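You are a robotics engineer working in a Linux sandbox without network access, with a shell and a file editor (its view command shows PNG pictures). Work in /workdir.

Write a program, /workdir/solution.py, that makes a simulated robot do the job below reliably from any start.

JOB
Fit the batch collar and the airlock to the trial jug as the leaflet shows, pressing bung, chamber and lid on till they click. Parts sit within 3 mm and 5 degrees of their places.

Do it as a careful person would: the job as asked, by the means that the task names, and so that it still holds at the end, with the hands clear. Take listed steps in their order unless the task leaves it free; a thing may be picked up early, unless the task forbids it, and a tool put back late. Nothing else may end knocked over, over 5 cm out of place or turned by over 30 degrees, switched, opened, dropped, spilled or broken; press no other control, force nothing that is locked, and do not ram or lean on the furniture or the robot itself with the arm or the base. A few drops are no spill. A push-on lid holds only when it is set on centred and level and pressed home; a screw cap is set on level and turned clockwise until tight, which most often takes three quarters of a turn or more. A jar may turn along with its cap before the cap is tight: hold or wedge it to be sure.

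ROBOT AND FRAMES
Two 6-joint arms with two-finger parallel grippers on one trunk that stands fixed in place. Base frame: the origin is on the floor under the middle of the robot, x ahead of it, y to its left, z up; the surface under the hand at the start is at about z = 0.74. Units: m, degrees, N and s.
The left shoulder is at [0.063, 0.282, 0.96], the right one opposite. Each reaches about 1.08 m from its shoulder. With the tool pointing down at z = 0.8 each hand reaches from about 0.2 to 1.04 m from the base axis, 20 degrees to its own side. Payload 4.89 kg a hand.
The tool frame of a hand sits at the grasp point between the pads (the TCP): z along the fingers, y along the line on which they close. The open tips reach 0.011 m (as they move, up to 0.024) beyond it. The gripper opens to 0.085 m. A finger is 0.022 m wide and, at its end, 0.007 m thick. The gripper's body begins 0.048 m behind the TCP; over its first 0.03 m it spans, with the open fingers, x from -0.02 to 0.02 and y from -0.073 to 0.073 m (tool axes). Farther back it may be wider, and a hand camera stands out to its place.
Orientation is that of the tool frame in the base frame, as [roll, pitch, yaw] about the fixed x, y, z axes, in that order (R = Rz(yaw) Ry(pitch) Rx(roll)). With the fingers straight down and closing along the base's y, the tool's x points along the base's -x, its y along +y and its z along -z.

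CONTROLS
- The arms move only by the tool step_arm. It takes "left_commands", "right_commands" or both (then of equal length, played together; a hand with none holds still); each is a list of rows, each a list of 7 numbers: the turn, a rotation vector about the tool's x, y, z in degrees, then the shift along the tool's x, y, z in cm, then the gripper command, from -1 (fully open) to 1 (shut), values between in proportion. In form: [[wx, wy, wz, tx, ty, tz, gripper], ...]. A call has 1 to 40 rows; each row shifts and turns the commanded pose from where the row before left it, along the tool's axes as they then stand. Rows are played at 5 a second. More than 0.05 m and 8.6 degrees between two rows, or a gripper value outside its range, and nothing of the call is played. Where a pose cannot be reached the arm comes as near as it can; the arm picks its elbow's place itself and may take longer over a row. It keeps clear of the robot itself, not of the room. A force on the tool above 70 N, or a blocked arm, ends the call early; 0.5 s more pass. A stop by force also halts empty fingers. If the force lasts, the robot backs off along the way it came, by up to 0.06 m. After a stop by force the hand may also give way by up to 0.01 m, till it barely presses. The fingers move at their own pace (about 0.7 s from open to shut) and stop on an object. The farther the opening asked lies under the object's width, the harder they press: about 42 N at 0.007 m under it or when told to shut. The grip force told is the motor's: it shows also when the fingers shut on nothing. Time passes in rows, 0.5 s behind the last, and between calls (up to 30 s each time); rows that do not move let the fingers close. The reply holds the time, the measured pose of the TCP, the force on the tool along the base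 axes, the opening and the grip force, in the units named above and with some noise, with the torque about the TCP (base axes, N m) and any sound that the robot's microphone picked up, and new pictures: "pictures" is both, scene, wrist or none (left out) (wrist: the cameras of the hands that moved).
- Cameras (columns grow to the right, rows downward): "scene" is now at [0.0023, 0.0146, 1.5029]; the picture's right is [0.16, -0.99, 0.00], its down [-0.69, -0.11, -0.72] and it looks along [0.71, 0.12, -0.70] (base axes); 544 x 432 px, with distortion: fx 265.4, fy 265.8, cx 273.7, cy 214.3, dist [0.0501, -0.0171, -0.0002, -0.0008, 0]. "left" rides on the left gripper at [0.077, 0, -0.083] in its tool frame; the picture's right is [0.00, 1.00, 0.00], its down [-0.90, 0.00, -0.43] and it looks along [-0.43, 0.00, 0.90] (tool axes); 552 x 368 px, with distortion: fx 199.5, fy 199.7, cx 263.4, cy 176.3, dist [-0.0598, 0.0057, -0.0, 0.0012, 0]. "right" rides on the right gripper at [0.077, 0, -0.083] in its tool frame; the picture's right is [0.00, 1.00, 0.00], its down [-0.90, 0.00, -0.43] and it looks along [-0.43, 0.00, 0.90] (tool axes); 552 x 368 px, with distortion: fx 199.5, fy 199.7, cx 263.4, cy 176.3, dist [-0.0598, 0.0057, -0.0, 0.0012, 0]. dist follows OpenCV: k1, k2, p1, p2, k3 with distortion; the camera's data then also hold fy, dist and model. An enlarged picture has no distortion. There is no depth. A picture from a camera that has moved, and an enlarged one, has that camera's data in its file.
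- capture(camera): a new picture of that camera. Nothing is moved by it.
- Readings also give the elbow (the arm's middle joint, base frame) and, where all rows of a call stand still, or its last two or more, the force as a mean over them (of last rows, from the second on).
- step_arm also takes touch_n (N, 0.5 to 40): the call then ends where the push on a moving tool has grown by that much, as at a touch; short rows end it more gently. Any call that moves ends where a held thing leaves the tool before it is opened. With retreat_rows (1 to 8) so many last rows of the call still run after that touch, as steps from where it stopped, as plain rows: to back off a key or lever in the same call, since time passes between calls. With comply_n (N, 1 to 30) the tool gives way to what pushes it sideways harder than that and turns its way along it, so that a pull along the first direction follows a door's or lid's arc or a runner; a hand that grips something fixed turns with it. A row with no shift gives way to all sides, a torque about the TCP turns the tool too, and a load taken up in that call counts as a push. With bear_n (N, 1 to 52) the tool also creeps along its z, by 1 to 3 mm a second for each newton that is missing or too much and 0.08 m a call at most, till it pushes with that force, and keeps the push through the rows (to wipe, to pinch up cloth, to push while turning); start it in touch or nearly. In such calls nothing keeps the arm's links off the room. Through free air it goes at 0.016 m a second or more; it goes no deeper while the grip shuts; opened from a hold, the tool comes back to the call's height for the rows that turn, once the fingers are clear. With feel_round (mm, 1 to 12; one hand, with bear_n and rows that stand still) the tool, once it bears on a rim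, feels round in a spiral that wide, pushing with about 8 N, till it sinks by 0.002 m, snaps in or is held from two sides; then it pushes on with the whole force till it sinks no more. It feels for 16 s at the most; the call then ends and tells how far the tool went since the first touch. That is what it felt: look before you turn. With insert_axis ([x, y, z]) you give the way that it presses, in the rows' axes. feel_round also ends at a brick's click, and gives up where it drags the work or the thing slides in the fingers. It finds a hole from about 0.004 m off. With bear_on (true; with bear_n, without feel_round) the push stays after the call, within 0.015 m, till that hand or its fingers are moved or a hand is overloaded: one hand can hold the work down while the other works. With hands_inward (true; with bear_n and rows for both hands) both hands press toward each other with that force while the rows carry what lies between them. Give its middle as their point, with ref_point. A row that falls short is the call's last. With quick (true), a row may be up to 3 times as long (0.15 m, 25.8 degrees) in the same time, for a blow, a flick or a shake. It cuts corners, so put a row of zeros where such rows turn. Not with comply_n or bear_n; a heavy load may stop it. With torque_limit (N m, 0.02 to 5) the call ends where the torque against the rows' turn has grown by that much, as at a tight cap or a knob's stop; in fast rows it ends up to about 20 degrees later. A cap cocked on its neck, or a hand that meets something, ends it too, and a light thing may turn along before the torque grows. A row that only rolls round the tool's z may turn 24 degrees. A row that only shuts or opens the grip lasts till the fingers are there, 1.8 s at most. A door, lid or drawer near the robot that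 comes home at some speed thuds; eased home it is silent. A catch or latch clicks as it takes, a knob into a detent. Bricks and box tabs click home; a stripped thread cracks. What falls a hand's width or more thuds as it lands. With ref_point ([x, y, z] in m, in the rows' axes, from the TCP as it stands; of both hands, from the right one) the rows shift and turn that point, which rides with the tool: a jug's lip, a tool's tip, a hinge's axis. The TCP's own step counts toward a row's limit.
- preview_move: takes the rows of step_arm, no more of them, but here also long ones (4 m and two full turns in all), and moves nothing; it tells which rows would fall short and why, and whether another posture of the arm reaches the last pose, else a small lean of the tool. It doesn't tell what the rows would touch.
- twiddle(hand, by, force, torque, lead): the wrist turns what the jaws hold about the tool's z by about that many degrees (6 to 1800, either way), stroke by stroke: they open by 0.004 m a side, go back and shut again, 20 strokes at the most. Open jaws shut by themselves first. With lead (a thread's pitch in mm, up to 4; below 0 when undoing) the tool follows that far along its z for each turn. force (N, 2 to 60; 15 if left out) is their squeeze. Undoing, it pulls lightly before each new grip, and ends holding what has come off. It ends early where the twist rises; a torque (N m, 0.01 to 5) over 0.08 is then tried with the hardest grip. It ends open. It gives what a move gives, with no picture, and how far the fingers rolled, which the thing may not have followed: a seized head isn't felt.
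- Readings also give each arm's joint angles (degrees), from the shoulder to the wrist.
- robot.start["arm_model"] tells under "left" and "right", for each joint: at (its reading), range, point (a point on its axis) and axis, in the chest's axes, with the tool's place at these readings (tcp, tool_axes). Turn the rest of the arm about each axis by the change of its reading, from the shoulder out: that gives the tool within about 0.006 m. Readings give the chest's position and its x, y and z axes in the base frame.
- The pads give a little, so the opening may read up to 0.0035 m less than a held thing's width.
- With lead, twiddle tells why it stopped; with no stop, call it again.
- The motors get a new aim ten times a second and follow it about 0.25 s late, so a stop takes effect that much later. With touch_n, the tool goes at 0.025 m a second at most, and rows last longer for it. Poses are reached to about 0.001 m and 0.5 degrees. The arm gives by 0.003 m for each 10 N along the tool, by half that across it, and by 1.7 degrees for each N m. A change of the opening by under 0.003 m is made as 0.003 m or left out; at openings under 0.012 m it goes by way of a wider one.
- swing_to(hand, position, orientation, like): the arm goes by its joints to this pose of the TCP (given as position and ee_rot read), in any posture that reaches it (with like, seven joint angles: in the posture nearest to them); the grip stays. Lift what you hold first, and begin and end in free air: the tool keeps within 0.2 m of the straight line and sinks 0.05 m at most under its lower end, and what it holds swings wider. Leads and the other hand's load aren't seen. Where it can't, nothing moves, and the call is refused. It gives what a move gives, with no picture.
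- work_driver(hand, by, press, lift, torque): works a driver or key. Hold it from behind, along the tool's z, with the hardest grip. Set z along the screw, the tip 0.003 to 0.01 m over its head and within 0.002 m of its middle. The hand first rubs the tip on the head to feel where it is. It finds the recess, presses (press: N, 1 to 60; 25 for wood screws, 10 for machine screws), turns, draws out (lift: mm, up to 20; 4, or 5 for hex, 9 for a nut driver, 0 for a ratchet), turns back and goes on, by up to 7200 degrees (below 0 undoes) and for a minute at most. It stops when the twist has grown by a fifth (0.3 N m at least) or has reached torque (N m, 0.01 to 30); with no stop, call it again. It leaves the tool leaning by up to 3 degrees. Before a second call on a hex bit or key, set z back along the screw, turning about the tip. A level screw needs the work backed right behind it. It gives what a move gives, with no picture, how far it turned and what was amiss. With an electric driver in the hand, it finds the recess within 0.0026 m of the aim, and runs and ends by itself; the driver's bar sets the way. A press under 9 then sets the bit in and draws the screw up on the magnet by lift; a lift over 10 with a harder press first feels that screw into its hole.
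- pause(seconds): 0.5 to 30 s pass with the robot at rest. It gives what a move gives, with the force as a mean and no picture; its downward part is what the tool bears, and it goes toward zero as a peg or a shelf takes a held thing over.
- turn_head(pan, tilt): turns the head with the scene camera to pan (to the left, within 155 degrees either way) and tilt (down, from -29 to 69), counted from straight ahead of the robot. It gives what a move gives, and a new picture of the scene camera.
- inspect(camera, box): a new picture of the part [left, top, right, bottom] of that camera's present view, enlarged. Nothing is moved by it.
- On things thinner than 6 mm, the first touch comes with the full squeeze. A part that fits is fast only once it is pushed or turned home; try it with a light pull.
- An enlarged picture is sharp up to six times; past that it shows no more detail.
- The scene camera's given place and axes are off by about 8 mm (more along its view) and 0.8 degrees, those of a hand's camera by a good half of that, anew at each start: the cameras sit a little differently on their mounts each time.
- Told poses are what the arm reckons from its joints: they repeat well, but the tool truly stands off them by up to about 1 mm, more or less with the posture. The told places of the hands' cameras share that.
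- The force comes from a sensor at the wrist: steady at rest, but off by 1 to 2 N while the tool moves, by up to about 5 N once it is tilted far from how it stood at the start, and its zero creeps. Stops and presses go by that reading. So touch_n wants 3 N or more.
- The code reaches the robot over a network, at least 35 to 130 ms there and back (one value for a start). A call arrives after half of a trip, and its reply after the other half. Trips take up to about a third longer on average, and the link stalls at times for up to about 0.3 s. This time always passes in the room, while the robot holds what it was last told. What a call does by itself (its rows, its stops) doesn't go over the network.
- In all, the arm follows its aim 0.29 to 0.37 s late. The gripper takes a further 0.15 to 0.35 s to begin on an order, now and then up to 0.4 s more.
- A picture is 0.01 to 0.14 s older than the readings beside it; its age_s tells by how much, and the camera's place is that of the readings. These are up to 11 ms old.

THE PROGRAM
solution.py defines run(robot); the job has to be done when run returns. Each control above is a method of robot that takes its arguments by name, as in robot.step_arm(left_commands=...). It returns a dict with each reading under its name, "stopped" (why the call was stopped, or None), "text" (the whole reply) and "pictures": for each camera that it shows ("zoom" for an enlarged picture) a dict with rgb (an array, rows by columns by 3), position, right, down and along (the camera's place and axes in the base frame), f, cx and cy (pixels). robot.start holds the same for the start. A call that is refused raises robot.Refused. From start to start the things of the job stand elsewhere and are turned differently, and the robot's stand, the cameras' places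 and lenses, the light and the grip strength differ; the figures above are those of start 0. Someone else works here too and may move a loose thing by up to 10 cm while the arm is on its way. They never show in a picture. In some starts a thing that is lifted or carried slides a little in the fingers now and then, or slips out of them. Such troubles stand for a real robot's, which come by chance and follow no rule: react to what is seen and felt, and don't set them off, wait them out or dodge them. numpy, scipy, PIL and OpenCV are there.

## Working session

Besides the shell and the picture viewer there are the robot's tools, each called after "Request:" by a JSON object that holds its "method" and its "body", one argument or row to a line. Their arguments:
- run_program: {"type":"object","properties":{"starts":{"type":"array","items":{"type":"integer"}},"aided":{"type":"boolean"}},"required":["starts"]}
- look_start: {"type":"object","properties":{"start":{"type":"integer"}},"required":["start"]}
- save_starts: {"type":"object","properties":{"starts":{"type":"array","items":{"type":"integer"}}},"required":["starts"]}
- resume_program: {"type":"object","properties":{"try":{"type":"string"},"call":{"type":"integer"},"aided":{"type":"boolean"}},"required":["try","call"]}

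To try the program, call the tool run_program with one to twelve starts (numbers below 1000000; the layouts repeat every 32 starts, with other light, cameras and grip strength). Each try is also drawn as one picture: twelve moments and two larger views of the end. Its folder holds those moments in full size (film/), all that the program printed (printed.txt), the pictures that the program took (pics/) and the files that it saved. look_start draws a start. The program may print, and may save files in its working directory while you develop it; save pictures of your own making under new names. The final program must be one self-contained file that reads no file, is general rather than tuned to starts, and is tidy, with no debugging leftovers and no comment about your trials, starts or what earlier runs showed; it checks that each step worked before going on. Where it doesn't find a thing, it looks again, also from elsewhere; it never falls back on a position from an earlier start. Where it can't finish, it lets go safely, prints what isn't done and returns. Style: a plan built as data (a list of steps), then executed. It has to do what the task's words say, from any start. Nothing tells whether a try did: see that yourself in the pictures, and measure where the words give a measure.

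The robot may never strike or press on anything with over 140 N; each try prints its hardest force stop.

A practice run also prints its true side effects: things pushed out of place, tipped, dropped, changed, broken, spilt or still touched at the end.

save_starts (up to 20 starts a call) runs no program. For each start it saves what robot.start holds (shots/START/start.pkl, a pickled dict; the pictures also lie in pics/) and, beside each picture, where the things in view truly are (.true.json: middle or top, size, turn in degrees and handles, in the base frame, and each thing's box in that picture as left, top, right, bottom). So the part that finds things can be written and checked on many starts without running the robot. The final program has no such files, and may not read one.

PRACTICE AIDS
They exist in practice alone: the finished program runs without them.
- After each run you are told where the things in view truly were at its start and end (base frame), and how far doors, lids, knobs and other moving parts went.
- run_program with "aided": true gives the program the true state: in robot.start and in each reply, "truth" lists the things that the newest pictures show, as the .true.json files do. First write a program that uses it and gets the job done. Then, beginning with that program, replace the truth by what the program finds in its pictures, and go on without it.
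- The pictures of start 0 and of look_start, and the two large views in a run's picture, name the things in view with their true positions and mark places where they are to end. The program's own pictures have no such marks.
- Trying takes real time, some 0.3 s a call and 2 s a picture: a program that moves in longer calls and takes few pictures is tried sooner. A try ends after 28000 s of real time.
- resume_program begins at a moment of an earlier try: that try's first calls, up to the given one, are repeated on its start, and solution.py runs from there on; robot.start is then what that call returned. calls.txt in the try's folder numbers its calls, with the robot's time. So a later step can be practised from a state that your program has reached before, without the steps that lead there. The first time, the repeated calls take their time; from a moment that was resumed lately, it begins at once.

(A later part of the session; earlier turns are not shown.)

```bash
cd /workdir && sed -n 85,152p src/02*; cat src/04* src/06*
```

```text
        strength, hue = np.hypot(red, blue), np.degrees(np.arctan2(blue, red))
        if thing is BELL:
            tinted = ramp(self.blue, 0.05, 0.12) * ramp(self.red, 0.3, 0.15) * ramp(self.light, 3, 3.4)
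            glare = (self.rgb[..., 2] > 220) & (self.red < 0.27)
            core = ndimage.binary_opening(tinted > 0.5, iterations=2)
            glare = ndimage.binary_propagation(glare & ndimage.binary_dilation(core, iterations=4), mask=glare)
            return np.maximum(tinted, glare)
        if thing is CHAMBER:
            table = self.table()
            level = np.median(self.light[table]) if table.any() else self.light.mean()
            return (ramp(self.red, 0.1, 0.25) * ramp(strength, 0.4, 0.25)
                    * ramp(self.light - level, -0.1, 0.15))
        low, high = {COLLAR: (-115, -55), BUNG: (-50, -12), LID: (-16, 20), JUG: (-90, 20)}[thing]
        return (ramp(strength, 0.15, 0.35) * ramp(hue, low - 5, low + 5)
                * ramp(hue, high + 5, high - 5))


# ---------------------------------------------------------------- outlines

@dataclass
class Edges:
    """Points of a model that show as edges, the way out in the picture, and the image that tells each."""
    points: np.ndarray
    normals: np.ndarray
    cues: np.ndarray = 0

    def __post_init__(self):
        self.cues = np.broadcast_to(self.cues, len(self.points))

    def only(self, keep):
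        return Edges(self.points[keep], self.normals[keep], self.cues[keep])

    def clear_of(self, camera, clouds, margin):
        pixels = camera.project(self.points)
        return self.only(np.all([depth_in(camera, cloud, pixels) < -margin for cloud in clouds]
                                + [np.ones(len(pixels), bool)], 0))

    def read(self, images, pixels):
        """Each edge's own image at its row of pixels."""
        return np.choose(self.cues[:, None], [sample(image, pixels) for image in images])

    @staticmethod
    def joined(several):
        return Edges(*map(np.concatenate, zip(*((e.points, e.normals, e.cues) for e in several))))


def hull_of(camera, cloud):
    pixels = camera.project(cloud)
    corners = cv2.convexHull(pixels.astype(np.float32), returnPoints=False)[:, 0]
    return cloud[corners], pixels[corners]


def depth_in(camera, cloud, pixels):
    """How many pixels each of these lies inside the outline of a convex cloud."""
    _, corners = hull_of(camera, cloud)
    normals = unit(np.roll(corners, -1, 0) - corners)[:, ::-1] * [1, -1]
    return ((corners * normals).sum(1) - pixels @ normals.T).min(1)


def outline(camera, clouds, spacing=5.0):
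    """The edges of the joint outline of convex clouds."""
    found = []
    for cloud in clouds:
        points, pixels = hull_of(camera, cloud)
        sides = np.roll(pixels, -1, 0) - pixels
        ends = np.concatenate([[0], np.cumsum(np.linalg.norm(sides, axis=1))])
        along = np.linspace(0, ends[-1], int(np.clip(ends[-1] / spacing, 24, 200)), endpoint=False)
        side = np.searchsorted(ends, along, "right") - 1


# ---------------------------------------------------------------- the bench

BENCH_LOW, BENCH_HIGH = np.array([0.15, -0.65, TABLE]), np.array([1.25, 0.9, TABLE + 0.27])
CELL = 0.01


def read_at(view, image, points):
    """The values of an image where these points show; zero for points out of view."""
    pixels = view.project(points)
    seen = view.shows(pixels)
    columns, rows = np.round(pixels[seen]).astype(int).T
    values = np.zeros(seen.shape, np.float32)
    values[seen] = image[rows, columns]
    return values


CELLS = lattice(BENCH_LOW, BENCH_HIGH, CELL)


def carve(solid, view):
    """Clear the cells that a view sees bare table through."""
    bare = cv2.distanceTransform(view.table().astype(np.uint8), cv2.DIST_L2, 3)
    points = CELLS[solid]
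    depth = np.maximum((points - view.pose.at) @ view.pose.axes[:, 2], 0.02)
    solid[solid] = read_at(view, bare, points) < 0.7 + 0.004 * view.focal[0] / depth


def table_top(solid):
    patches, _ = ndimage.label(ndimage.binary_opening(~solid[..., 0], iterations=2))
    if not patches.any():
        raise Setback("the table was not seen")
    largest = patches == np.bincount(patches[patches > 0]).argmax()
    top = np.zeros(largest.shape, np.uint8)
    corners = cv2.boxPoints(cv2.minAreaRect(cv2.findNonZero(largest.astype(np.uint8))))
    return cv2.fillConvexPoly(top, np.round(corners).astype(np.int32), 1) > 0


def leaflet_stands(solid, top):
    """The cells that the leaflets' stands fill, and those that they keep from view."""
    def measures(points, yaw):
        return -points @ heading(yaw)[:2], np.abs(points @ heading(yaw + 90)[:2]) - LEAFLET_WIDTH / 2

    offsets, yaws = lattice([-0.3, -0.3], [0.3, 0.3], CELL), np.arange(-30, 31, 1.5)
    contrast = []
    for yaw in yaws:
        depth, beyond = measures(offsets, yaw)
        outside = np.maximum(-depth, beyond) - 0.006
        core = ramp(outside, 0.005, -0.005) * (outside > -0.03) * (depth < 0.12)
        rim = ramp(outside, -0.005, 0.005) * (outside < 0.025) * (depth < 0.12)
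        contrast.append(cv2.filter2D((solid[..., 0] & top).astype(np.float32), -1,
                                     core / core.sum() - rim / rim.sum(), borderType=cv2.BORDER_CONSTANT))
    contrast, stands, screened = np.array(contrast), np.zeros_like(solid), np.zeros_like(solid)
    while contrast.max() > 0.6:
        best, row, column = np.unravel_index(contrast.argmax(), contrast.shape)
        depth, beyond = measures(CELLS[:, :, 0, :2] - CELLS[row, column, 0, :2], yaws[best])
        screened[(depth > -0.02) & (beyond < 0.03)] = True
        roof = np.max([np.interp(depth + slack, LEAFLET_DEPTHS, LEAFLET_HEIGHTS, -1, -1)
                       for slack in (-0.005, 0, 0.005)], 0)
        stands |= (CELLS[..., 2] - TABLE < roof[..., None] + 0.003) & (beyond < 0.004)[..., None]
        contrast[:, beyond < 0.15] = 0
    return stands, screened


def sightings(views, thing, top, jug=None):
    """Where on the table the views agree on a patch of a thing's colour and size, best first."""
    step = CELL / 2
    spots = lattice(BENCH_LOW[:2], BENCH_HIGH[:2], step)
    heights = (0.02, 0.07, 0.12) if thing is JUG else (min(thing.height / 2, thing.radius),)
    votes = np.zeros(spots.shape[:2], np.float32)
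    for view in views:
        likeness = view.likeness(thing).astype(np.float32)
        if thing is JUG:
            likeness = cv2.morphologyEx(likeness, cv2.MORPH_CLOSE, np.ones((7, 7)))
        else:
            likeness = filled(likeness * small_patches(view, likeness, thing))
        votes += np.min([read_at(view, likeness, np.insert(spots, 2, TABLE + h, axis=2))
                         for h in heights], 0) / len(views)
    offsets = lattice([-0.08, -0.08], [0.08, 0.08], step)
    half_length = 0.022 if thing is CHAMBER else 0
    contrast = np.zeros_like(votes)
    for yaw in range(0, 180, 15 if thing is CHAMBER else 180):
        way = heading(yaw)[:2]
        along = np.clip(offsets @ way, -half_length, half_length)
        beyond = np.linalg.norm(offsets - along[..., None] * way, axis=-1) - thing.radius
        core, rim = beyond < -0.002, (beyond > 0.005) & (beyond < 0.018)
        contrast = np.maximum(contrast, cv2.filter2D(votes, -1, core / core.sum() - rim / rim.sum()))
    contrast *= np.kron(top, np.ones((2, 2)))[:votes.shape[0], :votes.shape[1]]
    if jug is not None:
        gap = np.linalg.norm(spots - jug[:2], axis=-1)
        contrast *= (gap > JUG.radius) * (1 - 0.6 * ramp(gap, 0.35, 0.5))
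    found = []
    while len(found) < 3 and contrast.max() > 0.07:
        best = spots[np.unravel_index(contrast.argmax(), contrast.shape)]
        found.append(np.array([*best, TABLE + heights[0]], float))
        contrast[np.linalg.norm(spots - best, axis=-1) < 0.05] = 0
    return found


def small_patches(view, likeness, thing):
    """The patches of a colour that stand against the table and are about that thing's size."""
    count, labels, stats, _ = cv2.connectedComponentsWithStats((likeness > 0.4).astype(np.uint8))
    grown = cv2.dilate(labels.astype(np.uint16), np.ones((9, 9)))
    rim = (labels == 0) & (grown > 0)
    on_table = (np.bincount(grown[rim], view.table()[rim], count)
                / np.maximum(np.bincount(grown[rim], minlength=count), 1))
    area = (2 * thing.radius * max(thing.height, 2 * thing.radius)
            * (view.focal[0] / (view.pose.at[2] - TABLE)) ** 2)
    keep = (on_table > 0.15) & (stats[:, 4] > 0.1 * area) & (stats[:, 4] < 3 * area)
    keep[0] = False
    return cv2.dilate(keep[labels].astype(np.uint8), np.ones((3, 3)))


def gap_to(thing, place, points):
    """How far these points lie outside a round thing, taken as a stack of cones."""
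    height = (points - place.foot) @ place.axis
    out = np.linalg.norm(points - place.foot - height[..., None] * place.axis, axis=-1)
    gaps = []
    for piece in thing.pieces:
        for (r0, h0), (r1, h1) in zip(piece, piece[1:]):
            if h1 - h0 > 0.002:
                side = (out - np.interp(height, (h0, h1), (r0, r1))) * (h1 - h0) / np.hypot(h1 - h0, r1 - r0)
                end = np.maximum(h0 - height, height - h1)
                gaps.append(np.hypot(np.maximum(side, 0), np.maximum(end, 0))
                            + np.minimum(np.maximum(side, end), 0))
    return np.min(gaps, 0)


class Bench:
    """What is known of the table: its extent, the fixed clutter, and the job's things."""

    def __init__(self):
        self.places, self.leads, self.fitted, self.tried = {}, {}, [], []
        self.top = self.solid = self.stands = None
        self.stale = True
        self.gaps = np.zeros(CELLS.shape[:3])

    def chart(self, views, loose):
        """Take in a survey: the clutter, the jug, and leads to where each loose part is."""
        solid = np.ones(CELLS.shape[:3], bool)
        for view in views:
            carve(solid, view)
        top = table_top(solid)
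        jugs = sightings(views, JUG, top)
        if not jugs:
            raise Setback("the jug was not seen")
        self.stands, screened = leaflet_stands(solid, top)
        self.top, self.solid = top, solid & ~screened
        for part in loose:
            self.leads[part] = sightings(views, part, self.top, jugs[0])
            self.places.pop(part, None)
        known, seen = self.places.get(JUG), JUG.resting(jugs[0], UP)
        self.note(JUG, known if known and np.linalg.norm(known.foot - seen.foot) < 0.013 else seen)
        self.stale = False

    def put(self, thing, place):
        """Record a thing's place; the parts that sit on the jug go along with it."""
        if thing is JUG and JUG in self.places:
            for part in self.fitted:
                self.places[part] = Place(self.places[part].foot + place.foot - self.places[JUG].foot, UP)
        self.places[thing] = place

    def note(self, thing, place):
        """Record a thing found in the survey, and keep as clutter whatever else stands there."""
        self.put(thing, place)
        level = CELLS[:, :, 0].copy()
        level[..., 2] = min(thing.middle(place)[2], TABLE + 0.05)
        self.solid[gap_to(thing, place, level) < (0.028 if thing is JUG else 0.013)] = False
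        footprint = self.solid[..., 0] & ndimage.binary_erosion(self.top, iterations=3)
        footprint = ndimage.binary_opening(footprint, np.ones((2, 2)))
        clutter = self.solid & ndimage.binary_dilation(footprint, iterations=2)[..., None]
        clutter[..., 0] &= footprint
        # What lies by the edge shows against the floor, which would make it seem tall.
        clutter[..., 6:] &= ndimage.binary_erosion(self.top, iterations=9)[..., None]
        for level in range(1, clutter.shape[2]):
            clutter[..., level] &= ndimage.binary_dilation(clutter[..., level - 1])
        self.gaps = ndimage.distance_transform_edt(~(clutter | self.stands)) * CELL - CELL / 4

    def gap(self, points, skip=()):
        """How far these points are from all that stands on the table."""
        near = np.clip(points, BENCH_LOW, BENCH_HIGH)
        cells = np.moveaxis((near - BENCH_LOW) / CELL, -1, 0)
        gaps = np.hypot(ndimage.map_coordinates(self.gaps, cells, order=1, mode="nearest"),
                        np.linalg.norm(points - near, axis=-1))
        for thing, place in self.places.items():
            if thing not in skip:
                gaps = np.minimum(gaps, gap_to(thing, place, points))
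        return gaps

    def free_spots(self, room, skip=()):
        """Points of the table top with so much room round them."""
        inner = ndimage.distance_transform_edt(np.pad(self.top, 1))[1:-1, 1:-1] * CELL > room
        spots = CELLS[::3, ::3, 0][inner[::3, ::3]].astype(float)
        return spots[self.gap(spots + 0.01 * UP, skip) > room]


# ---------------------------------------------------------------- the robot

class Dropped(Setback):
    """The hand has lost what it held."""


@dataclass
class Load:
    """A part in a hand, with its place in the tool frame and the pose at which it was taken."""
    part: Shape
    place: Place
    taken_at: Pose
    tries: int = 0

    def balls(self):
        radius = self.part.radius
        heights = np.linspace(0, 1, 2 + int(self.part.height / radius)) * (self.part.height - radius) + radius / 2
        return np.array([[*self.place.point(h), radius] for h in heights])


class Rig:
    """The robot's controls, in terms of poses and views."""

    def __init__(self, robot, bench):
        self.robot, self.bench, self.reading = robot, bench, robot.start
        self.asked = dict.fromkeys(HANDS, FULL_OPENING)
        self.mounts = dict.fromkeys(HANDS, CAMERA_MOUNT)
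        self.mount_quality = dict.fromkeys(HANDS, 0.4)
        self.tints = dict.fromkeys(HANDS)
        self.loads = dict.fromkeys(HANDS)
        self.lenses = {hand: robot.start["pictures"][hand] for hand in HANDS}
        self.clicked = False

    def pose(self, hand):
        axes = Rotation.from_euler("xyz", self.reading[hand + "_ee_rot"], degrees=True).as_matrix()
        return Pose(np.array(self.reading[hand + "_position"]), axes)

    def joints(self, hand):
        return np.radians(self.reading[hand + "_joint angles"])[[0, 1, 3, 4, 5, 6]]

    def force(self, hand):
        return np.array(self.reading[hand + "_contact_force"])

    def opening(self, hand):
        return self.reading[hand + "_opening"]

    def space(self, hand, **changes):
        load = self.loads[hand]
        space = Space(hand, self.bench, self.joints(other(hand)), self.opening(hand))
        return replace(space, **({"load": load.balls()} if load else {}) | changes)

    def holder(self):
        return next((hand for hand in HANDS if self.loads[hand]), None)

    def rows(self, hand, poses):
        grip = float(np.clip(1 - 2 * self.asked[hand] / 0.085, -1, 1))
        rows = []
        for a, b in zip([self.pose(hand), *poses], poses):
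            twist = Rotation.from_matrix(a.axes.T @ b.axes).as_rotvec(degrees=True)
            rows.append([*twist.tolist(), *(100 * (b.at - a.at) @ a.axes).tolist(), grip])
        return rows

    def play(self, paths, **options):
        """Lead the hands through their lists of poses; tells whether a touch ended it."""
        count = max(map(len, paths.values()))
        rows = {hand: self.rows(hand, poses + poses[-1:] * (count - len(poses)))
                for hand, poses in paths.items()}
        for first in range(0, count, 40):
            self.reading = self.robot.step_arm(
                **{hand + "_commands": rows[hand][first:first + 40] for hand in rows}, **options)
            self.clicked |= any(line.startswith("heard") and ("snap" in line or "click" in line)
                                for line in self.reading["text"].splitlines())
            for hand in paths:
                self.check_load(hand)
            if self.reading["stopped"] and "left the tool" not in self.reading["stopped"]:
                if "feel_round" in options or "as much as was asked" in self.reading["text"]:
                    return True
                self.bench.stale = True
                self.bench.tried += [poses[-1] for poses in paths.values()]
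                raise Setback(f"a move was stopped ({self.reading['stopped']})")
        return False

    def check_load(self, hand):
        load = self.loads[hand]
        if load and (self.reading[hand + "_grip_force"] < 4 or self.opening(hand) < 0.003):
            self.loads[hand], self.bench.stale = None, True
            raise Dropped(f"the {load.part.name} is not between the fingers")

    def line(self, hand, goal, pace):
        start = self.pose(hand)
        twist = Rotation.from_matrix(goal.axes @ start.axes.T).as_rotvec()
        count = int(max(np.linalg.norm(goal.at - start.at) / pace, np.linalg.norm(twist) / 0.12)) + 1
        return [Pose(start.at + k * (goal.at - start.at), turn(k * twist) @ start.axes)
                for k in np.arange(1, count + 1) / count]

    def glide(self, hand, goal, pace=0.015, rest=1, **options):
        """Move in a straight line, then stand still for rest rows."""
        return self.play({hand: self.line(hand, goal, pace) + [goal] * rest}, **options)

    def nudge(self, hand, by, **options):
        return self.glide(hand, self.pose(hand).shifted(by), **options)

    def sweep(self, hand, chain):
        """The tool's poses as the joints go through a chain of postures."""
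        poses, pace = [], 0.03 if self.loads[hand] else 0.04
        for a, b in zip([self.joints(hand), *chain], chain):
            fine = forward(hand, np.linspace(a, b, 21))[0]
            twists = Rotation.from_matrix(fine.axes[:-1] @ np.swapaxes(fine.axes[1:], 1, 2)).magnitude()
            count = int(20 * max(np.linalg.norm(np.diff(fine.at, axis=0), axis=1).max() / pace,
                                 twists.max() / 0.13, np.abs(b - a).max() / 20 / 0.15)) + 1
            poses += [forward(hand, joints)[0] for joints in [*np.linspace(a, b, count + 1)[1:], b]]
        return poses

    def travel(self, hand, goal, skip=()):
        """Take a hand to a pose by a way that keeps the whole arm clear."""
        joints = joints_for(hand, goal)
        if stride(self.joints(hand), joints) < 0.01:
            return
        chain = self.space(hand, skip=skip).route(self.joints(hand), joints) if within_limits(joints, -0.05) else None
        if chain:
            self.play({hand: self.sweep(hand, chain)})
        if (not chain or np.linalg.norm(self.pose(hand).at - goal.at) > 0.01
                or "leant on" in self.reading["text"]):
            self.bench.tried.append(goal)
            raise Setback(f"the {hand} hand found no clear way")

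    def grip(self, hand, opening):
        if opening != self.asked[hand]:
            self.asked[hand] = opening
            self.play({hand: [self.pose(hand)] * 2})

    def camera(self, hand, pose):
        return Camera(pose.carrying(self.mounts[hand]), self.lenses[hand], self.lenses[hand]["rgb"].shape[1::-1])

    def view(self, hand, picture):
        """A hand camera's picture, with the arms in it marked as hiding the bench."""
        view = View(self.pose(hand).carrying(self.mounts[hand]), picture, self.tints[hand])
        for arm in HANDS:
            _, centres, radii = forward(arm, self.joints(arm))
            view.hide(*(balls[:-WRIST_BALLS if arm == hand else None] for balls in (centres, radii + 0.01)))
        return view

    def enlarge(self, hand, points):
        """An enlarged picture of the part of a hand camera's view that holds these points."""
        camera = self.camera(hand, self.pose(hand))
        pixels, size = camera.project(points), np.array(camera.size)
        half = np.clip((np.ptp(pixels, axis=0) / size).max() / 2, 1 / 12, 0.49) * size
        middle = np.clip((pixels.min(0) + pixels.max(0)) / 2, half, size - half)
        box = np.round([*(middle - half), *(middle + half)]).astype(int).tolist()
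        return self.robot.inspect(camera=hand, box=box)["pictures"]["zoom"]

    def look(self, hand, points):
        return self.view(hand, self.enlarge(hand, points))


def other(hand):
    return HANDS[hand == "left"]


def around(centre, radius):
    return centre + radius * np.vstack([np.eye(3), -np.eye(3)])
```

```bash
cd /workdir && cat src/08* src/09*
```

```text
# ---------------------------------------------------------------- the work

SURVEY = (
    {"left": ([0.56, 0.25, 1.22], 0, -25), "right": ([0.56, -0.2, 1.22], 0, -25)},
    {"left": ([0.74, 0.38, 1.18], 0, 0), "right": ([0.74, -0.33, 1.18], 0, 0)},
    {"left": ([0.74, 0.14, 1.16], 0, 0), "right": ([0.74, -0.12, 1.16], 0, 0)},
    {"left": ([0.80, 0.30, 1.16], -90, 0), "right": ([0.80, -0.26, 1.16], 90, 0)},
)
SQUEEZE = 0.012
HARDEST_PUSH = 55
ATTEMPTS = 8


class Fitter:
    """Finds, fetches and fits the parts."""

    def __init__(self, robot):
        self.bench = Bench()
        self.rig = Rig(robot, self.bench)

    # Looking

    def survey(self):
        """Look over the whole table with both hands, and chart it."""
        rig, views = self.rig, []
        for station in SURVEY:
            goals = {hand: Pose(np.array(at), pointing(yaw, tilt)) for hand, (at, yaw, tilt) in station.items()}
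            if station is SURVEY[0]:
                self.reach_first_station(goals)
            else:
                rig.play({hand: rig.sweep(hand, [joints_for(hand, goals[hand])]) for hand in HANDS})
            for hand in HANDS:
                picture = rig.robot.capture(camera=hand)["pictures"][hand]
                if rig.mount_quality[hand] < 0.8 and not rig.loads[hand]:
                    self.calibrate(hand, picture)
                views.append(rig.view(hand, picture))
        self.bench.chart(views, [part for part in PARTS if part not in self.bench.fitted])

    def reach_first_station(self, goals):
        rig = self.rig
        for hand in sorted(HANDS, key=lambda hand: inward(hand) * -rig.pose(hand).at[1]):
            rig.travel(hand, goals[hand])
            if not rig.loads[hand]:
                rig.grip(hand, FULL_OPENING)

    def calibrate(self, hand, picture):
        rig = self.rig
        rig.tints[hand] = View(CAMERA_MOUNT, picture).table_tint
        pads = rig.pose(hand).point([[x, y, 0] for x in (-0.02, 0.02) for y in (-0.064, 0.064)])
        mount, quality = calibrate(rig.enlarge(hand, pads), rig.tints[hand])
        if quality > rig.mount_quality[hand]:
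            rig.mounts[hand], rig.mount_quality[hand] = mount, quality

    def look_at(self, point, radius, skip=(), along=None):
        """A close view of a point by a free hand, from where no look has failed yet; and that pose."""
        rig, options = self.rig, []
        slants = [(yaw, slant) for yaw in range(-180, 180, 20) for slant in (6, 16, 26, 36, 48)]
        sights = np.array([pointing(yaw, slant)[:, 2] for yaw, slant in slants])
        axes = np.array([pointing(yaw, slant - 18) for yaw, slant in slants])
        cost = np.array([((slant - 16) / 25) ** 2 for _, slant in slants])
        if along is not None:
            cost = 12 * ramp(np.abs(sights @ along), 0.75, 0.2)
        rays = point - np.linspace(0.05, 0.25, 12)[:, None, None] * sights
        cost += 6 * ramp(self.bench.gap(rays, skip).min(0), 0.04, 0)
        for hand in (hand for hand in HANDS if not rig.loads[hand]):
            for distance in (0.13 + 1.5 * radius, 0.25 + 1.5 * radius):
                poses = Pose(point - distance * sights - axes @ CAMERA_MOUNT.at, axes)
                total = strain(working_space(self.bench, hand, None, FULL_OPENING), poses, 0, cost, 0.02)
                total += 3 * distance + np.nan_to_num(stride(rig.joints(hand), joints_for(hand, poses)))
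                best = total.argmin()
                options.append((total[best], hand, Pose(poses.at[best], axes[best])))
        cost, hand, pose = min(options, key=lambda option: option[0])
        if not np.isfinite(cost):
            raise Setback("there is no place to look from")
        self.go(hand, pose)
        rig.grip(hand, FULL_OPENING)
        return rig.look(hand, around(point, radius)), pose

    def find(self, part):
        """Follow the leads to a part until a close look bears one out."""
        bench = self.bench
        known = bench.places.pop(part, None)
        leads = [part.middle(known)] if known else bench.leads[part]
        for lead in leads[:2] + leads:
            view, pose = self.look_at(lead, 0.11)
            place = locate(view, part, lead, 0.11, resting_axes(part))
            if place:
                carve(bench.solid, view)
                bench.note(part, place)
                if part in (BELL, LID):
                    self.tell_ends(part, view)
                return
            bench.tried.append(pose)
        bench.stale = True
        raise Setback(f"the {part.name} was not found")

    def tell_ends(self, part, view):
        """Tell a cup-shaped part's closed end from its open one, which its outline does not."""
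        place = self.bench.places[part]
        middle = part.middle(place)
        if abs(unit(view.pose.at - middle) @ place.axis) < 0.55:
            view, pose = self.look_at(middle, 0.05, (part,), along=place.axis)
            place = locate(view, part, middle, 0.012, [place.axis])
            if not place:
                self.bench.tried.append(pose)
                raise Setback(f"the {part.name} could not be made out")
        if (view.pose.at - middle) @ place.axis < 0:
            place = part.reversed(place)
        self.bench.put(part, part.reversed(place) if hollowness(view, part, place) > 0.25 else place)

    # Fetching

    def go(self, hand, pose, skip=()):
        """Take a hand to a pose, with the other arm out of its way."""
        self.rig.travel(other(hand), PARKED[other(hand)])
        self.rig.travel(hand, pose, skip)

    def pick(self, part, grasp):
        """Go to a part, look at it once more, take it and lift it."""
        rig, bench, hand = self.rig, self.bench, grasp.hand
        place, width, out = bench.places[part], part.width(grasp.hold), way_out(grasp.pose.axes)
        rig.grip(hand, width + SPARE_OPENING)
        self.go(hand, grasp.pose.shifted(APPROACH * out))
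        middle = part.middle(place)
        seen = locate(rig.look(hand, around(middle, part.height / 2 + 0.025)), part, middle, 0.012, [place.axis])
        if not seen or angle_between(seen.axis, place.axis) > 8:
            bench.tried.append(grasp.pose)
            raise Setback(f"the {part.name} is no longer where it was")
        bench.put(part, seen)
        pose, _ = grip_poses(part, seen, grasp.hold, turn_onto(place.axis, seen.axis) @ grasp.pose.axes)
        rig.glide(hand, pose.shifted(0.8 * APPROACH * out))
        if rig.glide(hand, pose, pace=0.005, touch_n=7):
            rig.nudge(hand, APPROACH * out)
            bench.tried.append(grasp.pose)
            bench.stale = True
            raise Setback(f"the fingers met something beside the {part.name}")
        rig.grip(hand, max(width - SQUEEZE, 0))
        held = bench.places.pop(part).within(rig.pose(hand))
        rig.loads[hand] = Load(part, Place(held.foot * [1, 0, 1], unit(held.axis * [1, 0, 1])), pose)
        rig.nudge(hand, APPROACH * out, pace=0.008)

    def let_go(self, hand):
        rig = self.rig
        width = max(rig.opening(hand), rig.asked[hand] + SQUEEZE)
        rig.loads[hand] = None
        rig.grip(hand, width + SPARE_OPENING)

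    def lay_down(self, hand, pose):
        rig, out = self.rig, way_out(pose.axes)
        load = rig.loads[hand]
        self.go(hand, pose.shifted(APPROACH * out))
        rig.glide(hand, pose.shifted(-0.002 * UP), pace=0.005, touch_n=4)
        self.bench.put(load.part, load.place.carried_by(rig.pose(hand)))
        self.let_go(hand)
        rig.nudge(hand, APPROACH * out, pace=0.008)

    def fetch(self, step):
        """Get a part into a hand in a grasp that serves to fit it."""
        for _ in range(4):
            self.find(step.part)
            grasp = best_grasp(self.bench, step)
            if not grasp:
                self.bench.stale = True
                raise Setback(f"no hand can take the {step.part.name}")
            self.pick(step.part, grasp)
            if not grasp.laying:
                return grasp.hand
            self.lay_down(grasp.hand, grasp.laying)
        raise Setback(f"the {step.part.name} could not be brought into reach")

    # Fitting

    def foot(self, hand):
        return self.rig.pose(hand).point(self.rig.loads[hand].place.foot)

    def over_jug(self, hand, axes, height):
        """The pose near these axes that has the held part upright on the jug's axis."""
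        held = self.rig.loads[hand].place
        axes = turn_onto(axes @ held.axis, UP) @ axes
        return Pose(self.bench.places[JUG].point(height) - axes @ held.foot, axes)

    def sight_base(self, view, step, screens=()):
        """Correct the jug's place by what a view shows of a step's base; tells whether it showed."""
        bench = self.bench
        seen, quality = measure_stacked(view, step.base, bench.places[step.base], 0.012, screens)
        if quality > 0.35:
            shift = seen.point(step.base.height) - bench.places[step.base].point(step.base.height)
            bench.put(JUG, Place(bench.places[JUG].foot + shift * [1, 1, 0], UP))
        return quality > 0.35

    def sight(self, hand, step):
        """Measure the held part and its base in one picture; tells whether both showed."""
        rig = self.rig
        load, pose = rig.loads[hand], rig.pose(hand)
        held = load.place.carried_by(pose)
        seat = self.bench.places[JUG].point(step.mouth - 0.015)
        ends = [around(held.point(height), step.part.radius + 0.008) for height in (0, step.part.height)]
        view = rig.look(hand, np.vstack([*ends, around(seat, 0.04)]))
        held, quality = measure_held(view, pose, rig.opening(hand), step.part, held)
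        if quality < 0.45:
            return False
        load.place = held.within(pose)
        return self.sight_base(view, step, step.part.clouds(held))

    def line_up(self, hand, step, height, slack):
        """Look and correct till the held part stands upright on the jug's axis at that height."""
        rig = self.rig
        for _ in range(5):
            if not self.sight(hand, step):
                return False
            pose, goal = rig.pose(hand), self.over_jug(hand, rig.pose(hand).axes, height)
            miss = self.bench.places[JUG].point(height) - self.foot(hand)
            if (np.linalg.norm(miss[:2]) < slack and miss[2] < 0.003
                    and angle_between(pose.axes[:, 2], goal.axes[:, 2]) < 1.5):
                return True
            rig.glide(hand, goal, pace=0.004, touch_n=8)
        return False

    def lower(self, hand, height):
        """Lower the held part along the jug's axis; tells whether it met something."""
        miss = self.bench.places[JUG].point(height) - self.foot(hand)
        return miss[2] < 0 and self.rig.nudge(hand, miss * [0.7, 0.7, 1], pace=0.002, touch_n=5)

    def enter(self, hand, step):
        """Lower the held part to its seat, feeling for the mouth if it catches on the rim."""
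        rig, goal = self.rig, release_height(step, self.rig.loads[hand].place)
        end = goal - (0 if step.finish == "drop" else 0.003)
        any(self.lower(hand, height) for height in (step.mouth + 0.006, step.mouth + 0.003, end))
        if self.foot(hand)[2] > TABLE + goal + 0.004:
            rig.play({hand: [rig.pose(hand)] * 3}, bear_n=8, feel_round=4,
                     insert_axis=(-UP @ rig.pose(hand).axes).tolist())
        if self.foot(hand)[2] > TABLE + goal + 0.004:
            raise Setback(f"the {step.part.name} did not go in")

    def press(self, hand, tare):
        """Push down harder and harder, giving way sideways; tells whether the part went home."""
        rig, floor = self.rig, self.rig.pose(hand).at[2] - 0.004
        for _ in range(25):
            push = rig.force(hand) - tare
            if rig.clicked or push[2] > HARDEST_PUSH or rig.pose(hand).at[2] < floor:
                break
            rig.nudge(hand, push * [0.0002, 0.0002, 0] - 0.0025 * UP)
        return rig.clicked or push[2] > HARDEST_PUSH

    def ease(self, hand, tare):
        for _ in range(5):
            push = self.rig.force(hand) - tare
            if np.linalg.norm(push) < 4:
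                return
            self.rig.nudge(hand, push * [0.0002, 0.0002, 0.0004], pace=0.004)

    def seat(self, hand, step):
        """From over the jug, set the held part in its place and press it if it is to click."""
        rig = self.rig
        if not self.line_up(hand, step, step.mouth + HOVER / 2, 0.002):
            raise Setback(f"the {step.part.name} could not be lined up")
        tare = rig.force(hand)
        self.enter(hand, step)
        if step.finish == "drop":
            self.line_up(hand, step, release_height(step, rig.loads[hand].place), 0.001)
        if step.finish == "click":
            self.press(hand, tare)
        self.ease(hand, tare)

    def mount(self, hand, step):
        """Carry the held part to the jug, seat it and let it go."""
        rig, bench, load = self.rig, self.bench, self.rig.loads[hand]
        axes, cost = setting(bench, hand, step, load.place)
        load.tries += 1
        if not np.isfinite(cost) or load.tries > 2:
            bench.tried.append(load.taken_at)
            self.lay_down(hand, load.taken_at)
            raise Setback(f"the {step.part.name} sat badly in the fingers")
        hover = self.over_jug(hand, axes, step.mouth + HOVER)
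        try:
            self.go(hand, hover)
            self.seat(hand, step)
        except Dropped:
            if np.linalg.norm(rig.pose(hand).at - hover.at) > 0.08:
                raise
        except Setback:
            if np.linalg.norm(rig.pose(hand).at - hover.at) < 0.08:
                rig.nudge(hand, (hover.at[2] - rig.pose(hand).at[2]) * UP, pace=0.005)
            bench.tried.append(hover)
            raise
        self.let_go(hand)
        bench.put(step.part, Place(bench.places[JUG].point(step.seat), UP))
        bench.fitted.append(step.part)
        rig.nudge(hand, 0.04 * unit(UP - rig.pose(hand).axes[:, 2]), pace=0.008)

    def over_top(self, part, opening):
        """Bring a hand's finger tips over a part on the jug; tells which hand."""
        bench, options = self.bench, []
        top = bench.places[part].point(part.height)
        tilts = np.repeat([0, 8, -8, 16, -16], 30)
        axes = np.array([pointing(12 * number, tilt) for number, tilt in enumerate(tilts)])
        poses = Pose(top + 0.012 * UP - tip_reach(opening) * axes[..., 2], axes)
        for hand in HANDS:
            space = working_space(bench, hand, part, opening)
            cost = strain(space, poses, -0.012 * UP, (tilts / 8) ** 2, -0.001)
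            options.append((cost.min(), hand, Pose(poses.at[cost.argmin()], axes[cost.argmin()])))
        cost, hand, pose = min(options, key=lambda option: option[0])
        if not np.isfinite(cost):
            raise Setback(f"no hand gets over the {part.name}")
        self.rig.grip(hand, opening)
        self.go(hand, pose)
        return hand

    def press_from_above(self, part):
        """Press home with the finger tips a part that sits in its place."""
        rig = self.rig
        hand = self.over_top(part, 2 * CHAMBER_BORE - 0.002 if part is CHAMBER else 0)
        start, tare = rig.pose(hand), rig.force(hand)
        home = rig.nudge(hand, -0.016 * UP, pace=0.002, touch_n=5) and self.press(hand, tare)
        self.ease(hand, tare)
        rig.nudge(hand, 0.03 * UP, pace=0.008)
        if not home:
            self.bench.tried.append(start)
            raise Setback(f"the {part.name} did not go home")

    def offset(self, step):
        """How far a part on the jug is seen to sit from its place, or None if it is not there."""
        bench = self.bench
        for _ in range(3):
            view, pose = self.look_at(bench.places[JUG].point(step.mouth if step.finish == "drop"
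                                                              else step.seat + step.part.height),
                                      0.05, (JUG, *bench.fitted))
            if step.finish == "drop":
                self.sight_base(view, step)
            place = bench.places[step.part]
            seen, quality = measure_stacked(view, step.part, place, 0.006)
            if quality > 0.4:
                return (seen.point(step.part.height) - place.point(step.part.height)) * [1, 1, 0]
            bench.tried.append(pose)
        return None

    def check(self, step):
        """Make sure that a part that was let go sits in its place."""
        bench, offset = self.bench, self.offset(step)
        if offset is None:
            bench.fitted.remove(step.part)
            del bench.places[step.part]
            bench.stale = True
            raise Setback(f"the {step.part.name} is not in its place")
        if step.finish != "drop":
            bench.put(JUG, Place(bench.places[JUG].foot + offset, UP))
        if step.finish == "click" and not self.rig.clicked:
            self.press_from_above(step.part)

    def fit(self, step):
        """Fit one part, trying again after each setback."""
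        self.bench.tried.clear()
        self.rig.clicked = False
        for _ in range(ATTEMPTS):
            try:
                if self.bench.stale:
                    self.survey()
                if step.part not in self.bench.fitted:
                    self.mount(self.rig.holder() or self.fetch(step), step)
                return self.check(step)
            except (Setback, self.rig.robot.Refused) as setback:
                reason = setback
        raise Stuck(reason)

    def withdraw(self):
        """Lay down what is still held, and take both hands clear."""
        rig = self.rig
        for hand in HANDS * 2:
            with suppress(Setback, rig.robot.Refused):
                if rig.loads[hand]:
                    self.lay_down(hand, rig.loads[hand].taken_at)
                rig.travel(hand, PARKED[hand])


# ---------------------------------------------------------------- the plan

UPRIGHT = (12, 20, 28, 0, 36)
LYING = (45, 55, 37, 65, 30, 75)
PLAN = (
    Step(COLLAR, base=JUG, mouth=0.240, seat=0.210, holds=(0.009,), leans=UPRIGHT, finish="rest"),
    Step(BUNG, base=COLLAR, mouth=0.240, seat=0.226, holds=(0.029,), leans=UPRIGHT, finish="click"),
    Step(CHAMBER, base=BUNG, mouth=0.258, seat=0.241, holds=(0.064, 0.082, 0.046), leans=LYING, finish="click"),
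    Step(BELL, base=CHAMBER, mouth=0.336, seat=0.275, holds=(0.039,), leans=UPRIGHT, finish="drop"),
    Step(LID, base=CHAMBER, mouth=0.336, seat=0.3275, holds=(0.008,), leans=UPRIGHT, finish="click"),
)


def run(robot):
    fitter = Fitter(robot)
    for number, step in enumerate(PLAN):
        try:
            fitter.fit(step)
        except Stuck as reason:
            print(f"Not fitted: {', '.join(rest.part.name for rest in PLAN[number:])}; {reason}.")
            break
    fitter.withdraw()
```

```bash
cd /workdir && cat src/07* src/05*
```

```text
# ---------------------------------------------------------------- grasps

@dataclass(frozen=True)
class Step:
    """One part to fit.

    base: what takes it; mouth, seat: the heights over the table where its lower end meets that, and ends;
    holds: how far up it may be gripped; leans: the angles that serve between the fingers and
    its axis, best first; finish: how it goes home.
    """
    part: Shape
    base: Shape
    mouth: float
    seat: float
    holds: tuple
    leans: tuple
    finish: str


@dataclass
class Grasp:
    """A way to take a part: the hand and its pose, and where the part is laid down, if it is."""
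    hand: str
    pose: Pose
    hold: float
    lean: float
    cost: float
    laying: Pose = None


APPROACH = 0.045
HOVER = 0.02
SPARE_OPENING = 0.016
PARKED = {hand: Pose(np.array([0.48, -0.42 * inward(hand), 1.2]), pointing(0, 0)) for hand in HANDS}


def grip_axes(axis, closing, lean):
    """Tool axes for closing across an axis, the fingers leant off it by so many degrees."""
    lean = np.radians(lean)[..., None]
    along = -np.cos(lean) * axis + np.sin(lean) * np.cross(closing, axis)
    return np.stack([np.cross(closing, along), np.broadcast_to(closing, along.shape), along], -1)


def closings(axis):
    """The directions, level or nearly so, in which fingers can close across an axis."""
    if abs(axis[2]) > 0.8:
        ways = np.array([heading(yaw) for yaw in range(0, 360, 12)])
        return unit(ways - np.outer(ways @ axis, axis))
    level = unit(np.cross(UP, axis))
    return np.array([side * turn(axis * np.radians(roll)) @ level for side in (1, -1)
                     for roll in (0, 8, -8, 16, -16, 24, -24, 32, -32, 40, -40)])


def way_out(axes):
    """The steepest way up that keeps to the plane of the pads."""
    return unit(UP - axes[..., 2:, 1] * axes[..., 1])


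def grip_poses(part, place, hold, axes):
    """Tool poses with the pads on a resting part and clear of the table, and the length gripped."""
    width = part.width(hold)
    tip, rise = tip_reach(width), axes[..., 2, :]
    crosswise = (part is CHAMBER) | (np.abs(axes[..., 2] @ place.axis) < 0.75)
    at = place.point(hold) - (tip - np.where(crosswise, 0.01, 0.006))[..., None] * axes[..., 2]
    lowest = (at[..., 2] + (tip - PAD_CORNER) * rise[..., 2]
              - (PAD_WIDTH / 2 - PAD_CORNER) * np.abs(rise[..., 0])
              - PAD_CORNER * np.hypot(rise[..., 0], rise[..., 2])
              - ((width + SPARE_OPENING) / 2 + 0.007) * np.abs(rise[..., 1]))
    out = way_out(axes)
    at = at + np.maximum(0, TABLE + 0.0025 - lowest)[..., None] * out / out[..., 2:]
    heights = np.arange(max(hold - 0.018, 0), min(hold + 0.018, part.height), 0.001)
    line = (place.point(heights[:, None]) - at[..., None, :]) @ axes
    gripped = (np.abs(line[..., 0]) < PAD_WIDTH / 2 - 0.002) & (line[..., 2] < tip - 0.002)
    return Pose(at, axes), 0.001 * gripped.sum(-1)


def hand_gap(poses, balls, thing, place):
    """How far the hand's balls are from a thing at each pose."""
    centres = poses.at[..., None, :] + balls[:, :3] @ np.swapaxes(poses.axes, -1, -2)
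    return (gap_to(thing, place, centres) - balls[:, 3]).min(-1)


def strain(space, poses, lift, cost, least):
    """Adds to each pose's cost how awkward it and its lift are; infinite if they are not clear."""
    low, high = (joints_for(space.hand, poses.shifted(by)) for by in (0, lift))
    valid = (np.isfinite(cost) & within_limits(low) & within_limits(high)
             & (np.abs(low - high) < 1).all(-1))
    total = np.full(cost.shape, np.inf)
    for tried in space.bench.tried:
        cost = cost + 3 * ramp(np.linalg.norm(poses.at - tried.at, axis=-1)
                               + 0.15 * np.linalg.norm(poses.axes - tried.axes, axis=(-2, -1)), 0.2, 0.05)
    if valid.any():
        low, high = low[valid], high[valid]
        gap = np.minimum(space.clearance(low, low=True), space.clearance(high, low=True))
        bend = np.minimum(low[:, 2], high[:, 2])
        edge = np.minimum(low - JOINT_LOW, JOINT_HIGH - low)[:, 3:].min(1)
        total[valid] = cost[valid] + np.where(
            gap < least, np.inf, 2 * ramp(gap, least + 0.04, least) ** 2
            + 5 * ramp(gap, least + 0.012, least) ** 2 + 2 * ramp(bend, 0.7, 0.24) ** 2
            + ramp(edge, 0.4, 0) ** 2 + 0.1 * np.abs(low[:, 5]))
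    return total


def working_space(bench, hand, part, opening):
    return Space(hand, bench, joints_for(other(hand), PARKED[other(hand)]), opening, skip=(part,))


def release_height(step, held):
    """How high a held part's lower end is when the fingers let it go."""
    if step.finish != "drop":
        return step.seat
    corners = np.array([[x, 0, tip_reach(2 * step.part.radius)] for x in (-PAD_WIDTH / 2, PAD_WIDTH / 2)])
    return max(step.seat, step.mouth + 0.003 - ((corners - held.foot) @ held.axis).min())


def setting(bench, hand, step, held):
    """The least awkward tool axes that set a held part upright on the jug, and their cost."""
    axes = grip_axes(UP, closings(UP), np.degrees(np.arctan2(-held.axis[0], -held.axis[2])))
    axes = axes @ turn_onto(held.axis, UP @ axes[0])
    height = release_height(step, held)
    poses = Pose(bench.places[JUG].point(height) - axes @ held.foot, axes)
    space = working_space(bench, hand, step.part, 2 * step.part.radius + SPARE_OPENING)
    space.skip += (JUG, *bench.fitted)
    gap = np.min([hand_gap(poses, hand_balls(space.opening)[:-FINGER_ENDS], thing, bench.places[thing])
                  for thing in (JUG, *bench.fitted)], 0)
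    cost = strain(space, poses, (step.mouth + HOVER + 0.01 - height) * UP,
                  np.where(gap < 0.002, np.inf, 0), 0.005)
    return axes[cost.argmin()], cost.min()


def takings(bench, hand, part, place, hold, leans):
    """For each lean that allows one, the least awkward grasp on a resting part."""
    axes = grip_axes(place.axis, closings(place.axis), np.array(leans, float)[:, None])
    poses, gripped = grip_poses(part, place, hold, axes)
    space = working_space(bench, hand, part, part.width(hold) + SPARE_OPENING)
    able = ((axes[..., 2, 2] < -0.4) & (gripped > 0.0035)
            & (hand_gap(poses, hand_balls(space.opening), part, place) > -0.001))
    cost = 2 * ramp(gripped, 0.009, 0.003) + 3 * np.abs(axes[..., 2, 1])
    cost = strain(space, poses, APPROACH * way_out(axes), np.where(able, cost, np.inf), -0.003)
    return [Grasp(hand, Pose(poses.at[row, best], axes[row, best]), hold, leans[row], cost[row, best])
            for row, best in enumerate(cost.argmin(1)) if np.isfinite(cost[row, best])]


def direct_grasps(bench, step, place):
    """The grasps that serve both to take the part and to set it on the jug, best first."""
    grasps = [grasp for hand in HANDS for hold in step.holds
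              for grasp in takings(bench, hand, step.part, place, hold, step.leans)]
    for grasp in grasps:
        grasp.cost += 0.2 * step.leans.index(grasp.lean) + 0.2 * step.holds.index(grasp.hold)
    grasps = sorted(grasps, key=lambda grasp: grasp.cost)[:10]
    for grasp in grasps:
        grasp.cost += setting(bench, grasp.hand, step, place.within(grasp.pose))[1]
    return sorted((g for g in grasps if np.isfinite(g.cost)), key=lambda grasp: grasp.cost)


def detours(bench, step, place, upright):
    """The grasps that serve to lay the part down where or as it can be taken better, best first."""
    part = step.part
    holds = step.holds + ((STEM_HOLD,) if part is CHAMBER else (part.height / 2,))
    if upright:
        rests, leans = [UP], range(-65, 46, 10)
    else:
        rests, leans = lying_axes(part)[::2], [*range(-155, -44, 10), *range(25, 136, 10)]
    grasps = sorted((grasp for hand in HANDS for hold in holds
                     for grasp in takings(bench, hand, part, place, hold, leans)),
                    key=lambda grasp: grasp.cost)[:6]
    spots = bench.free_spots(0.045 + part.height / 2, skip=(part,))
    room = np.minimum(bench.gap(spots + 0.1 * UP, (part,)), 0.15)
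    away = np.linalg.norm(spots[:, :2] - [0.7, bench.places[JUG].foot[1]], axis=1)
    found = []
    for spot in spots[np.argsort(0.3 * away - room)][:40:5]:
        for new in (part.resting(spot, axis) for axis in rests):
            ways = [replace(grasp, cost=grasp.cost + laid.cost, laying=laid.pose) for grasp in grasps
                    for laid in takings(bench, grasp.hand, part, new, grasp.hold, [grasp.lean])]
            for after in direct_grasps(bench, step, new)[:1] if ways else []:
                found += [replace(way, cost=way.cost + after.cost) for way in ways]
        if found and min(way.cost for way in found) < grasps[0].cost + 2.5:
            break
    return sorted(found, key=lambda way: way.cost)


def best_grasp(bench, step):
    """The best way to take a part where it rests, by a detour if need be; or None."""
    place = bench.places[step.part]
    grasps = direct_grasps(bench, step, place)
    for upright in (False,) if step.part is CHAMBER else (True, False):
        if min((grasp.cost for grasp in grasps), default=np.inf) > (4 if upright or step.part is CHAMBER else 8):
            grasps += [replace(way, cost=way.cost + 1) for way in detours(bench, step, place, upright)]
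    return min(grasps, key=lambda grasp: grasp.cost, default=None)


# ---------------------------------------------------------------- the arms

UPPER_ARM, FOREARM, WRIST_SIDE, WRIST_LINK, WRIST_TO_TCP = 0.425, 0.392, 0.134, 0.1, 0.242
JOINT_LOW = np.radians([-100, -60, 14, -60, 22, -171])
JOINT_HIGH = np.radians([100, 105, 152, 262, 158, 171])
JOINT_LEVERS = np.array([0.7, 0.7, 0.5, 0.3, 0.3, 0.2])


def inward(hand):
    return 1 if hand == "right" else -1


def shoulder(hand):
    return np.array([0.06, -0.42 * inward(hand), 0.96])


def joints_for(hand, pose):
    """The joint angles, elbow up, for one pose or an array of poses; NaN out of reach."""
    sign, along, side = inward(hand), pose.axes[..., 2], pose.axes[..., 0]
    wrist = pose.at - WRIST_TO_TCP * along - shoulder(hand)
    with np.errstate(invalid="ignore"):
        swing = (np.arctan2(wrist[..., 1], wrist[..., 0])
                 - sign * np.arcsin(WRIST_SIDE / np.linalg.norm(wrist[..., :2], axis=-1)))
        out = np.stack([np.cos(swing), np.sin(swing), 0 * swing], -1)
        normal = np.cross(UP, out)
        link = unit(np.cross(along, normal))
        far, high = dot(wrist - WRIST_LINK * link, out), (wrist - WRIST_LINK * link)[..., 2]
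        elbow = np.arccos((far ** 2 + high ** 2 - UPPER_ARM ** 2 - FOREARM ** 2)
                          / (2 * UPPER_ARM * FOREARM))
        lean = np.arctan2(far, high) - np.arctan2(FOREARM * np.sin(elbow),
                                                  UPPER_ARM + FOREARM * np.cos(elbow))
        pitch = (lean + elbow + np.arctan2(link[..., 2], dot(link, out)) + 1.35) % (2 * np.pi) - 1.35
        roll = sign * np.arctan2(dot(np.cross(side, link), along), -dot(link, side))
        return np.stack([sign * swing, lean, elbow, pitch, np.arccos(sign * dot(along, normal)), roll], -1)


def within_limits(joints, margin=0.0):
    return ((joints > JOINT_LOW + margin) & (joints < JOINT_HIGH - margin)).all(-1)


def forward(hand, joints):
    """The tool's pose at these joint angles, and the arm as balls: centres and radii."""
    sign = inward(hand)
    swing, lean, bend, pitch, yaw, roll = np.moveaxis(np.asarray(joints)[..., None], -2, 0)
    out = np.concatenate([np.cos(swing), sign * np.sin(swing), 0 * swing], -1)
    normal = np.cross(UP, out)
    inner = sign * normal
    elbow = shoulder(hand) + UPPER_ARM * (np.sin(lean) * out + np.cos(lean) * UP)
    forearm = FOREARM * (np.sin(lean + bend) * out + np.cos(lean + bend) * UP)
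    link = np.cos(lean + bend - pitch) * out - np.sin(lean + bend - pitch) * UP
    knee = elbow + forearm + WRIST_SIDE * inner
    wrist = knee + WRIST_LINK * link
    along = np.cos(yaw) * inner - np.sin(yaw) * np.cross(link, normal)
    side = -np.cos(roll) * link - sign * np.sin(roll) * np.cross(along, link)
    pose = Pose(wrist + WRIST_TO_TCP * along, np.stack([side, np.cross(along, side), along], -1))
    balls = [(shoulder(hand) + k * (elbow - shoulder(hand)) + 0.138 * inner, radius)
             for k, radius in ((0.5, 0.056), (0.62, 0.056), (0.74, 0.056), (0.89, 0.081), (1, 0.082))]
    balls += [(elbow + k * inner, 0.07) for k in (0.025, 0.08)]
    balls += [(elbow + k * forearm + 0.007 * inner, radius)
              for k, radius in zip(np.linspace(0.1, 1, 11), [0.06, 0.052] + [0.045] * 9)]
    balls += [(knee - k * inner, 0.042) for k in (0.045, 0.09, 0.15)]
    balls += [(knee + k * link, 0.042) for k in (-0.012, 0.025, 0.065)]
    balls += [(wrist + k * along, 0.042) for k in (-0.018, 0.02, 0.06, 0.095, 0.125)]
    return pose, np.stack([centre for centre, _ in balls], -2), np.array([r for _, r in balls])


def hand_balls(opening):
    """The gripper and its camera as rows of x, y, z, radius in the tool frame; finger ends last."""
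    tip, half = tip_reach(opening), opening / 2
    balls = [(0, 0, -0.095, 0.038), (0.077, 0, -0.093, 0.026), (0.045, 0, -0.105, 0.025)]
    for side in (-1, 1):
        balls += [(0, side * 0.02, -0.068, 0.022), (0, side * 0.049, -0.079, 0.018),
                  (0, side * (half / 2 + 0.032), tip / 2 - 0.063, 0.017),
                  (0, side * (half + 0.016), tip - 0.049, 0.016)]
    for side in (-1, 1):
        balls += [(0, side * (half + 0.008), tip - 0.031, 0.012)]
        balls += [(x, side * (half + y), tip - back, radius) for x in (-0.005, 0.005)
                  for y, back, radius in ((0.005, 0.017, 0.007), (0.003, 0.005, 0.006))]
    return np.array(balls)


WRIST_BALLS, FINGER_ENDS = 5, 10


@dataclass
class Space:
    """The room that one arm has: among the bench's things and beside the other arm."""
    hand: str
    bench: Bench
    other_joints: np.ndarray
    opening: float
    load: np.ndarray = field(default_factory=lambda: np.zeros((0, 4)))
    skip: tuple = ()

    def balls(self, hand, joints, local):
        pose, centres, radii = forward(hand, joints)
        tool = pose.at[..., None, :] + local[:, :3] @ np.swapaxes(pose.axes, -1, -2)
        return np.concatenate([centres, tool], -2), np.concatenate([radii, local[:, 3]])

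    def clearance(self, joints, low=False):
        """The least gap at each posture; low lets the finger ends and the load near the table."""
        joints = np.atleast_2d(joints)
        gaps = np.full(len(joints), -1.0)
        valid = within_limits(joints, -0.05)
        if not valid.any():
            return gaps
        centres, radii = self.balls(self.hand, joints[valid],
                                    np.vstack([hand_balls(self.opening), self.load]))
        above = centres[..., 2] - TABLE - radii
        if low:
            above[:, -FINGER_ENDS - len(self.load):] = 1
        others, sizes = self.balls(other(self.hand), self.other_joints, hand_balls(FULL_OPENING))
        others, sizes = others[::2], sizes[::2]
        apart = np.sqrt(np.maximum(dot(centres, centres)[..., None] + dot(others, others)
                                   - 2 * centres @ others.T, 0))
        gaps[valid] = np.min([self.bench.gap(centres, self.skip) - radii, above,
                              (apart - sizes).min(-1) - radii - 0.03], (0, 2))
        return gaps

    def raised(self, joints):
        """A posture, and others with the tool lifted and drawn back from it."""
        pose = forward(self.hand, joints)[0]
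        back = unit((shoulder(self.hand) - pose.at) * [1, 1, 0])
        spots = np.array([pose.at + up * UP + draw * back for up in (0.04, 0.1, 0.2, 0.3, 0.4)
                          for draw in (0, 0.07, 0.2) if pose.at[2] + up < 1.28] or [pose.at])
        lifted = joints_for(self.hand, Pose(spots, np.broadcast_to(pose.axes, (len(spots), 3, 3))))
        lifted = lifted[within_limits(lifted) & (np.abs(lifted - joints) < 2).all(-1)]
        return [joints, *lifted]

    def route(self, start, goal):
        """The shortest chain of postures to the goal that keeps well clear, or None."""
        ends = np.array([start, goal])
        tips, room = forward(self.hand, ends)[0].at, np.maximum(self.clearance(ends), -0.03)
        room -= np.clip(room / 2, 0, 0.004)
        high = joints_for(self.hand, Pose(shoulder(self.hand) + [0.5, 0.15 * inward(self.hand), 0.27],
                                          pointing(0, 0)))
        high[5] = (start[5] + goal[5]) / 2
        chains = [[start, a, *over, b, goal] for a in self.raised(start) for b in self.raised(goal)
                  for over in ([], [high])]
        chains.sort(key=lambda chain: sum(map(stride, chain, chain[1:])))
        spare = {}

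        def clear(a, b, margin):
            key = a.tobytes() + b.tobytes()
            if key not in spare:
                joints = np.linspace(a, b, 2 + int(stride(a, b) / 0.02))
                away = np.linalg.norm(forward(self.hand, joints)[0].at[:, None] - tips, axis=-1)
                spare[key] = self.clearance(joints), (room + 0.2 * away).min(1)
            gaps, near_ends = spare[key]
            return (gaps > np.minimum(margin, near_ends) - 0.004).all()

        for margin in (0.04, 0.02, 0.008):
            for chain in chains:
                if all(clear(a, b, margin) for a, b in zip(chain, chain[1:])):
                    return [b for a, b in zip(chain, chain[1:]) if stride(a, b) > 0]
        return None


def stride(a, b):
    """About how far the arm travels between two postures."""
    return np.linalg.norm((b - a) * JOINT_LEVERS, axis=-1)
```

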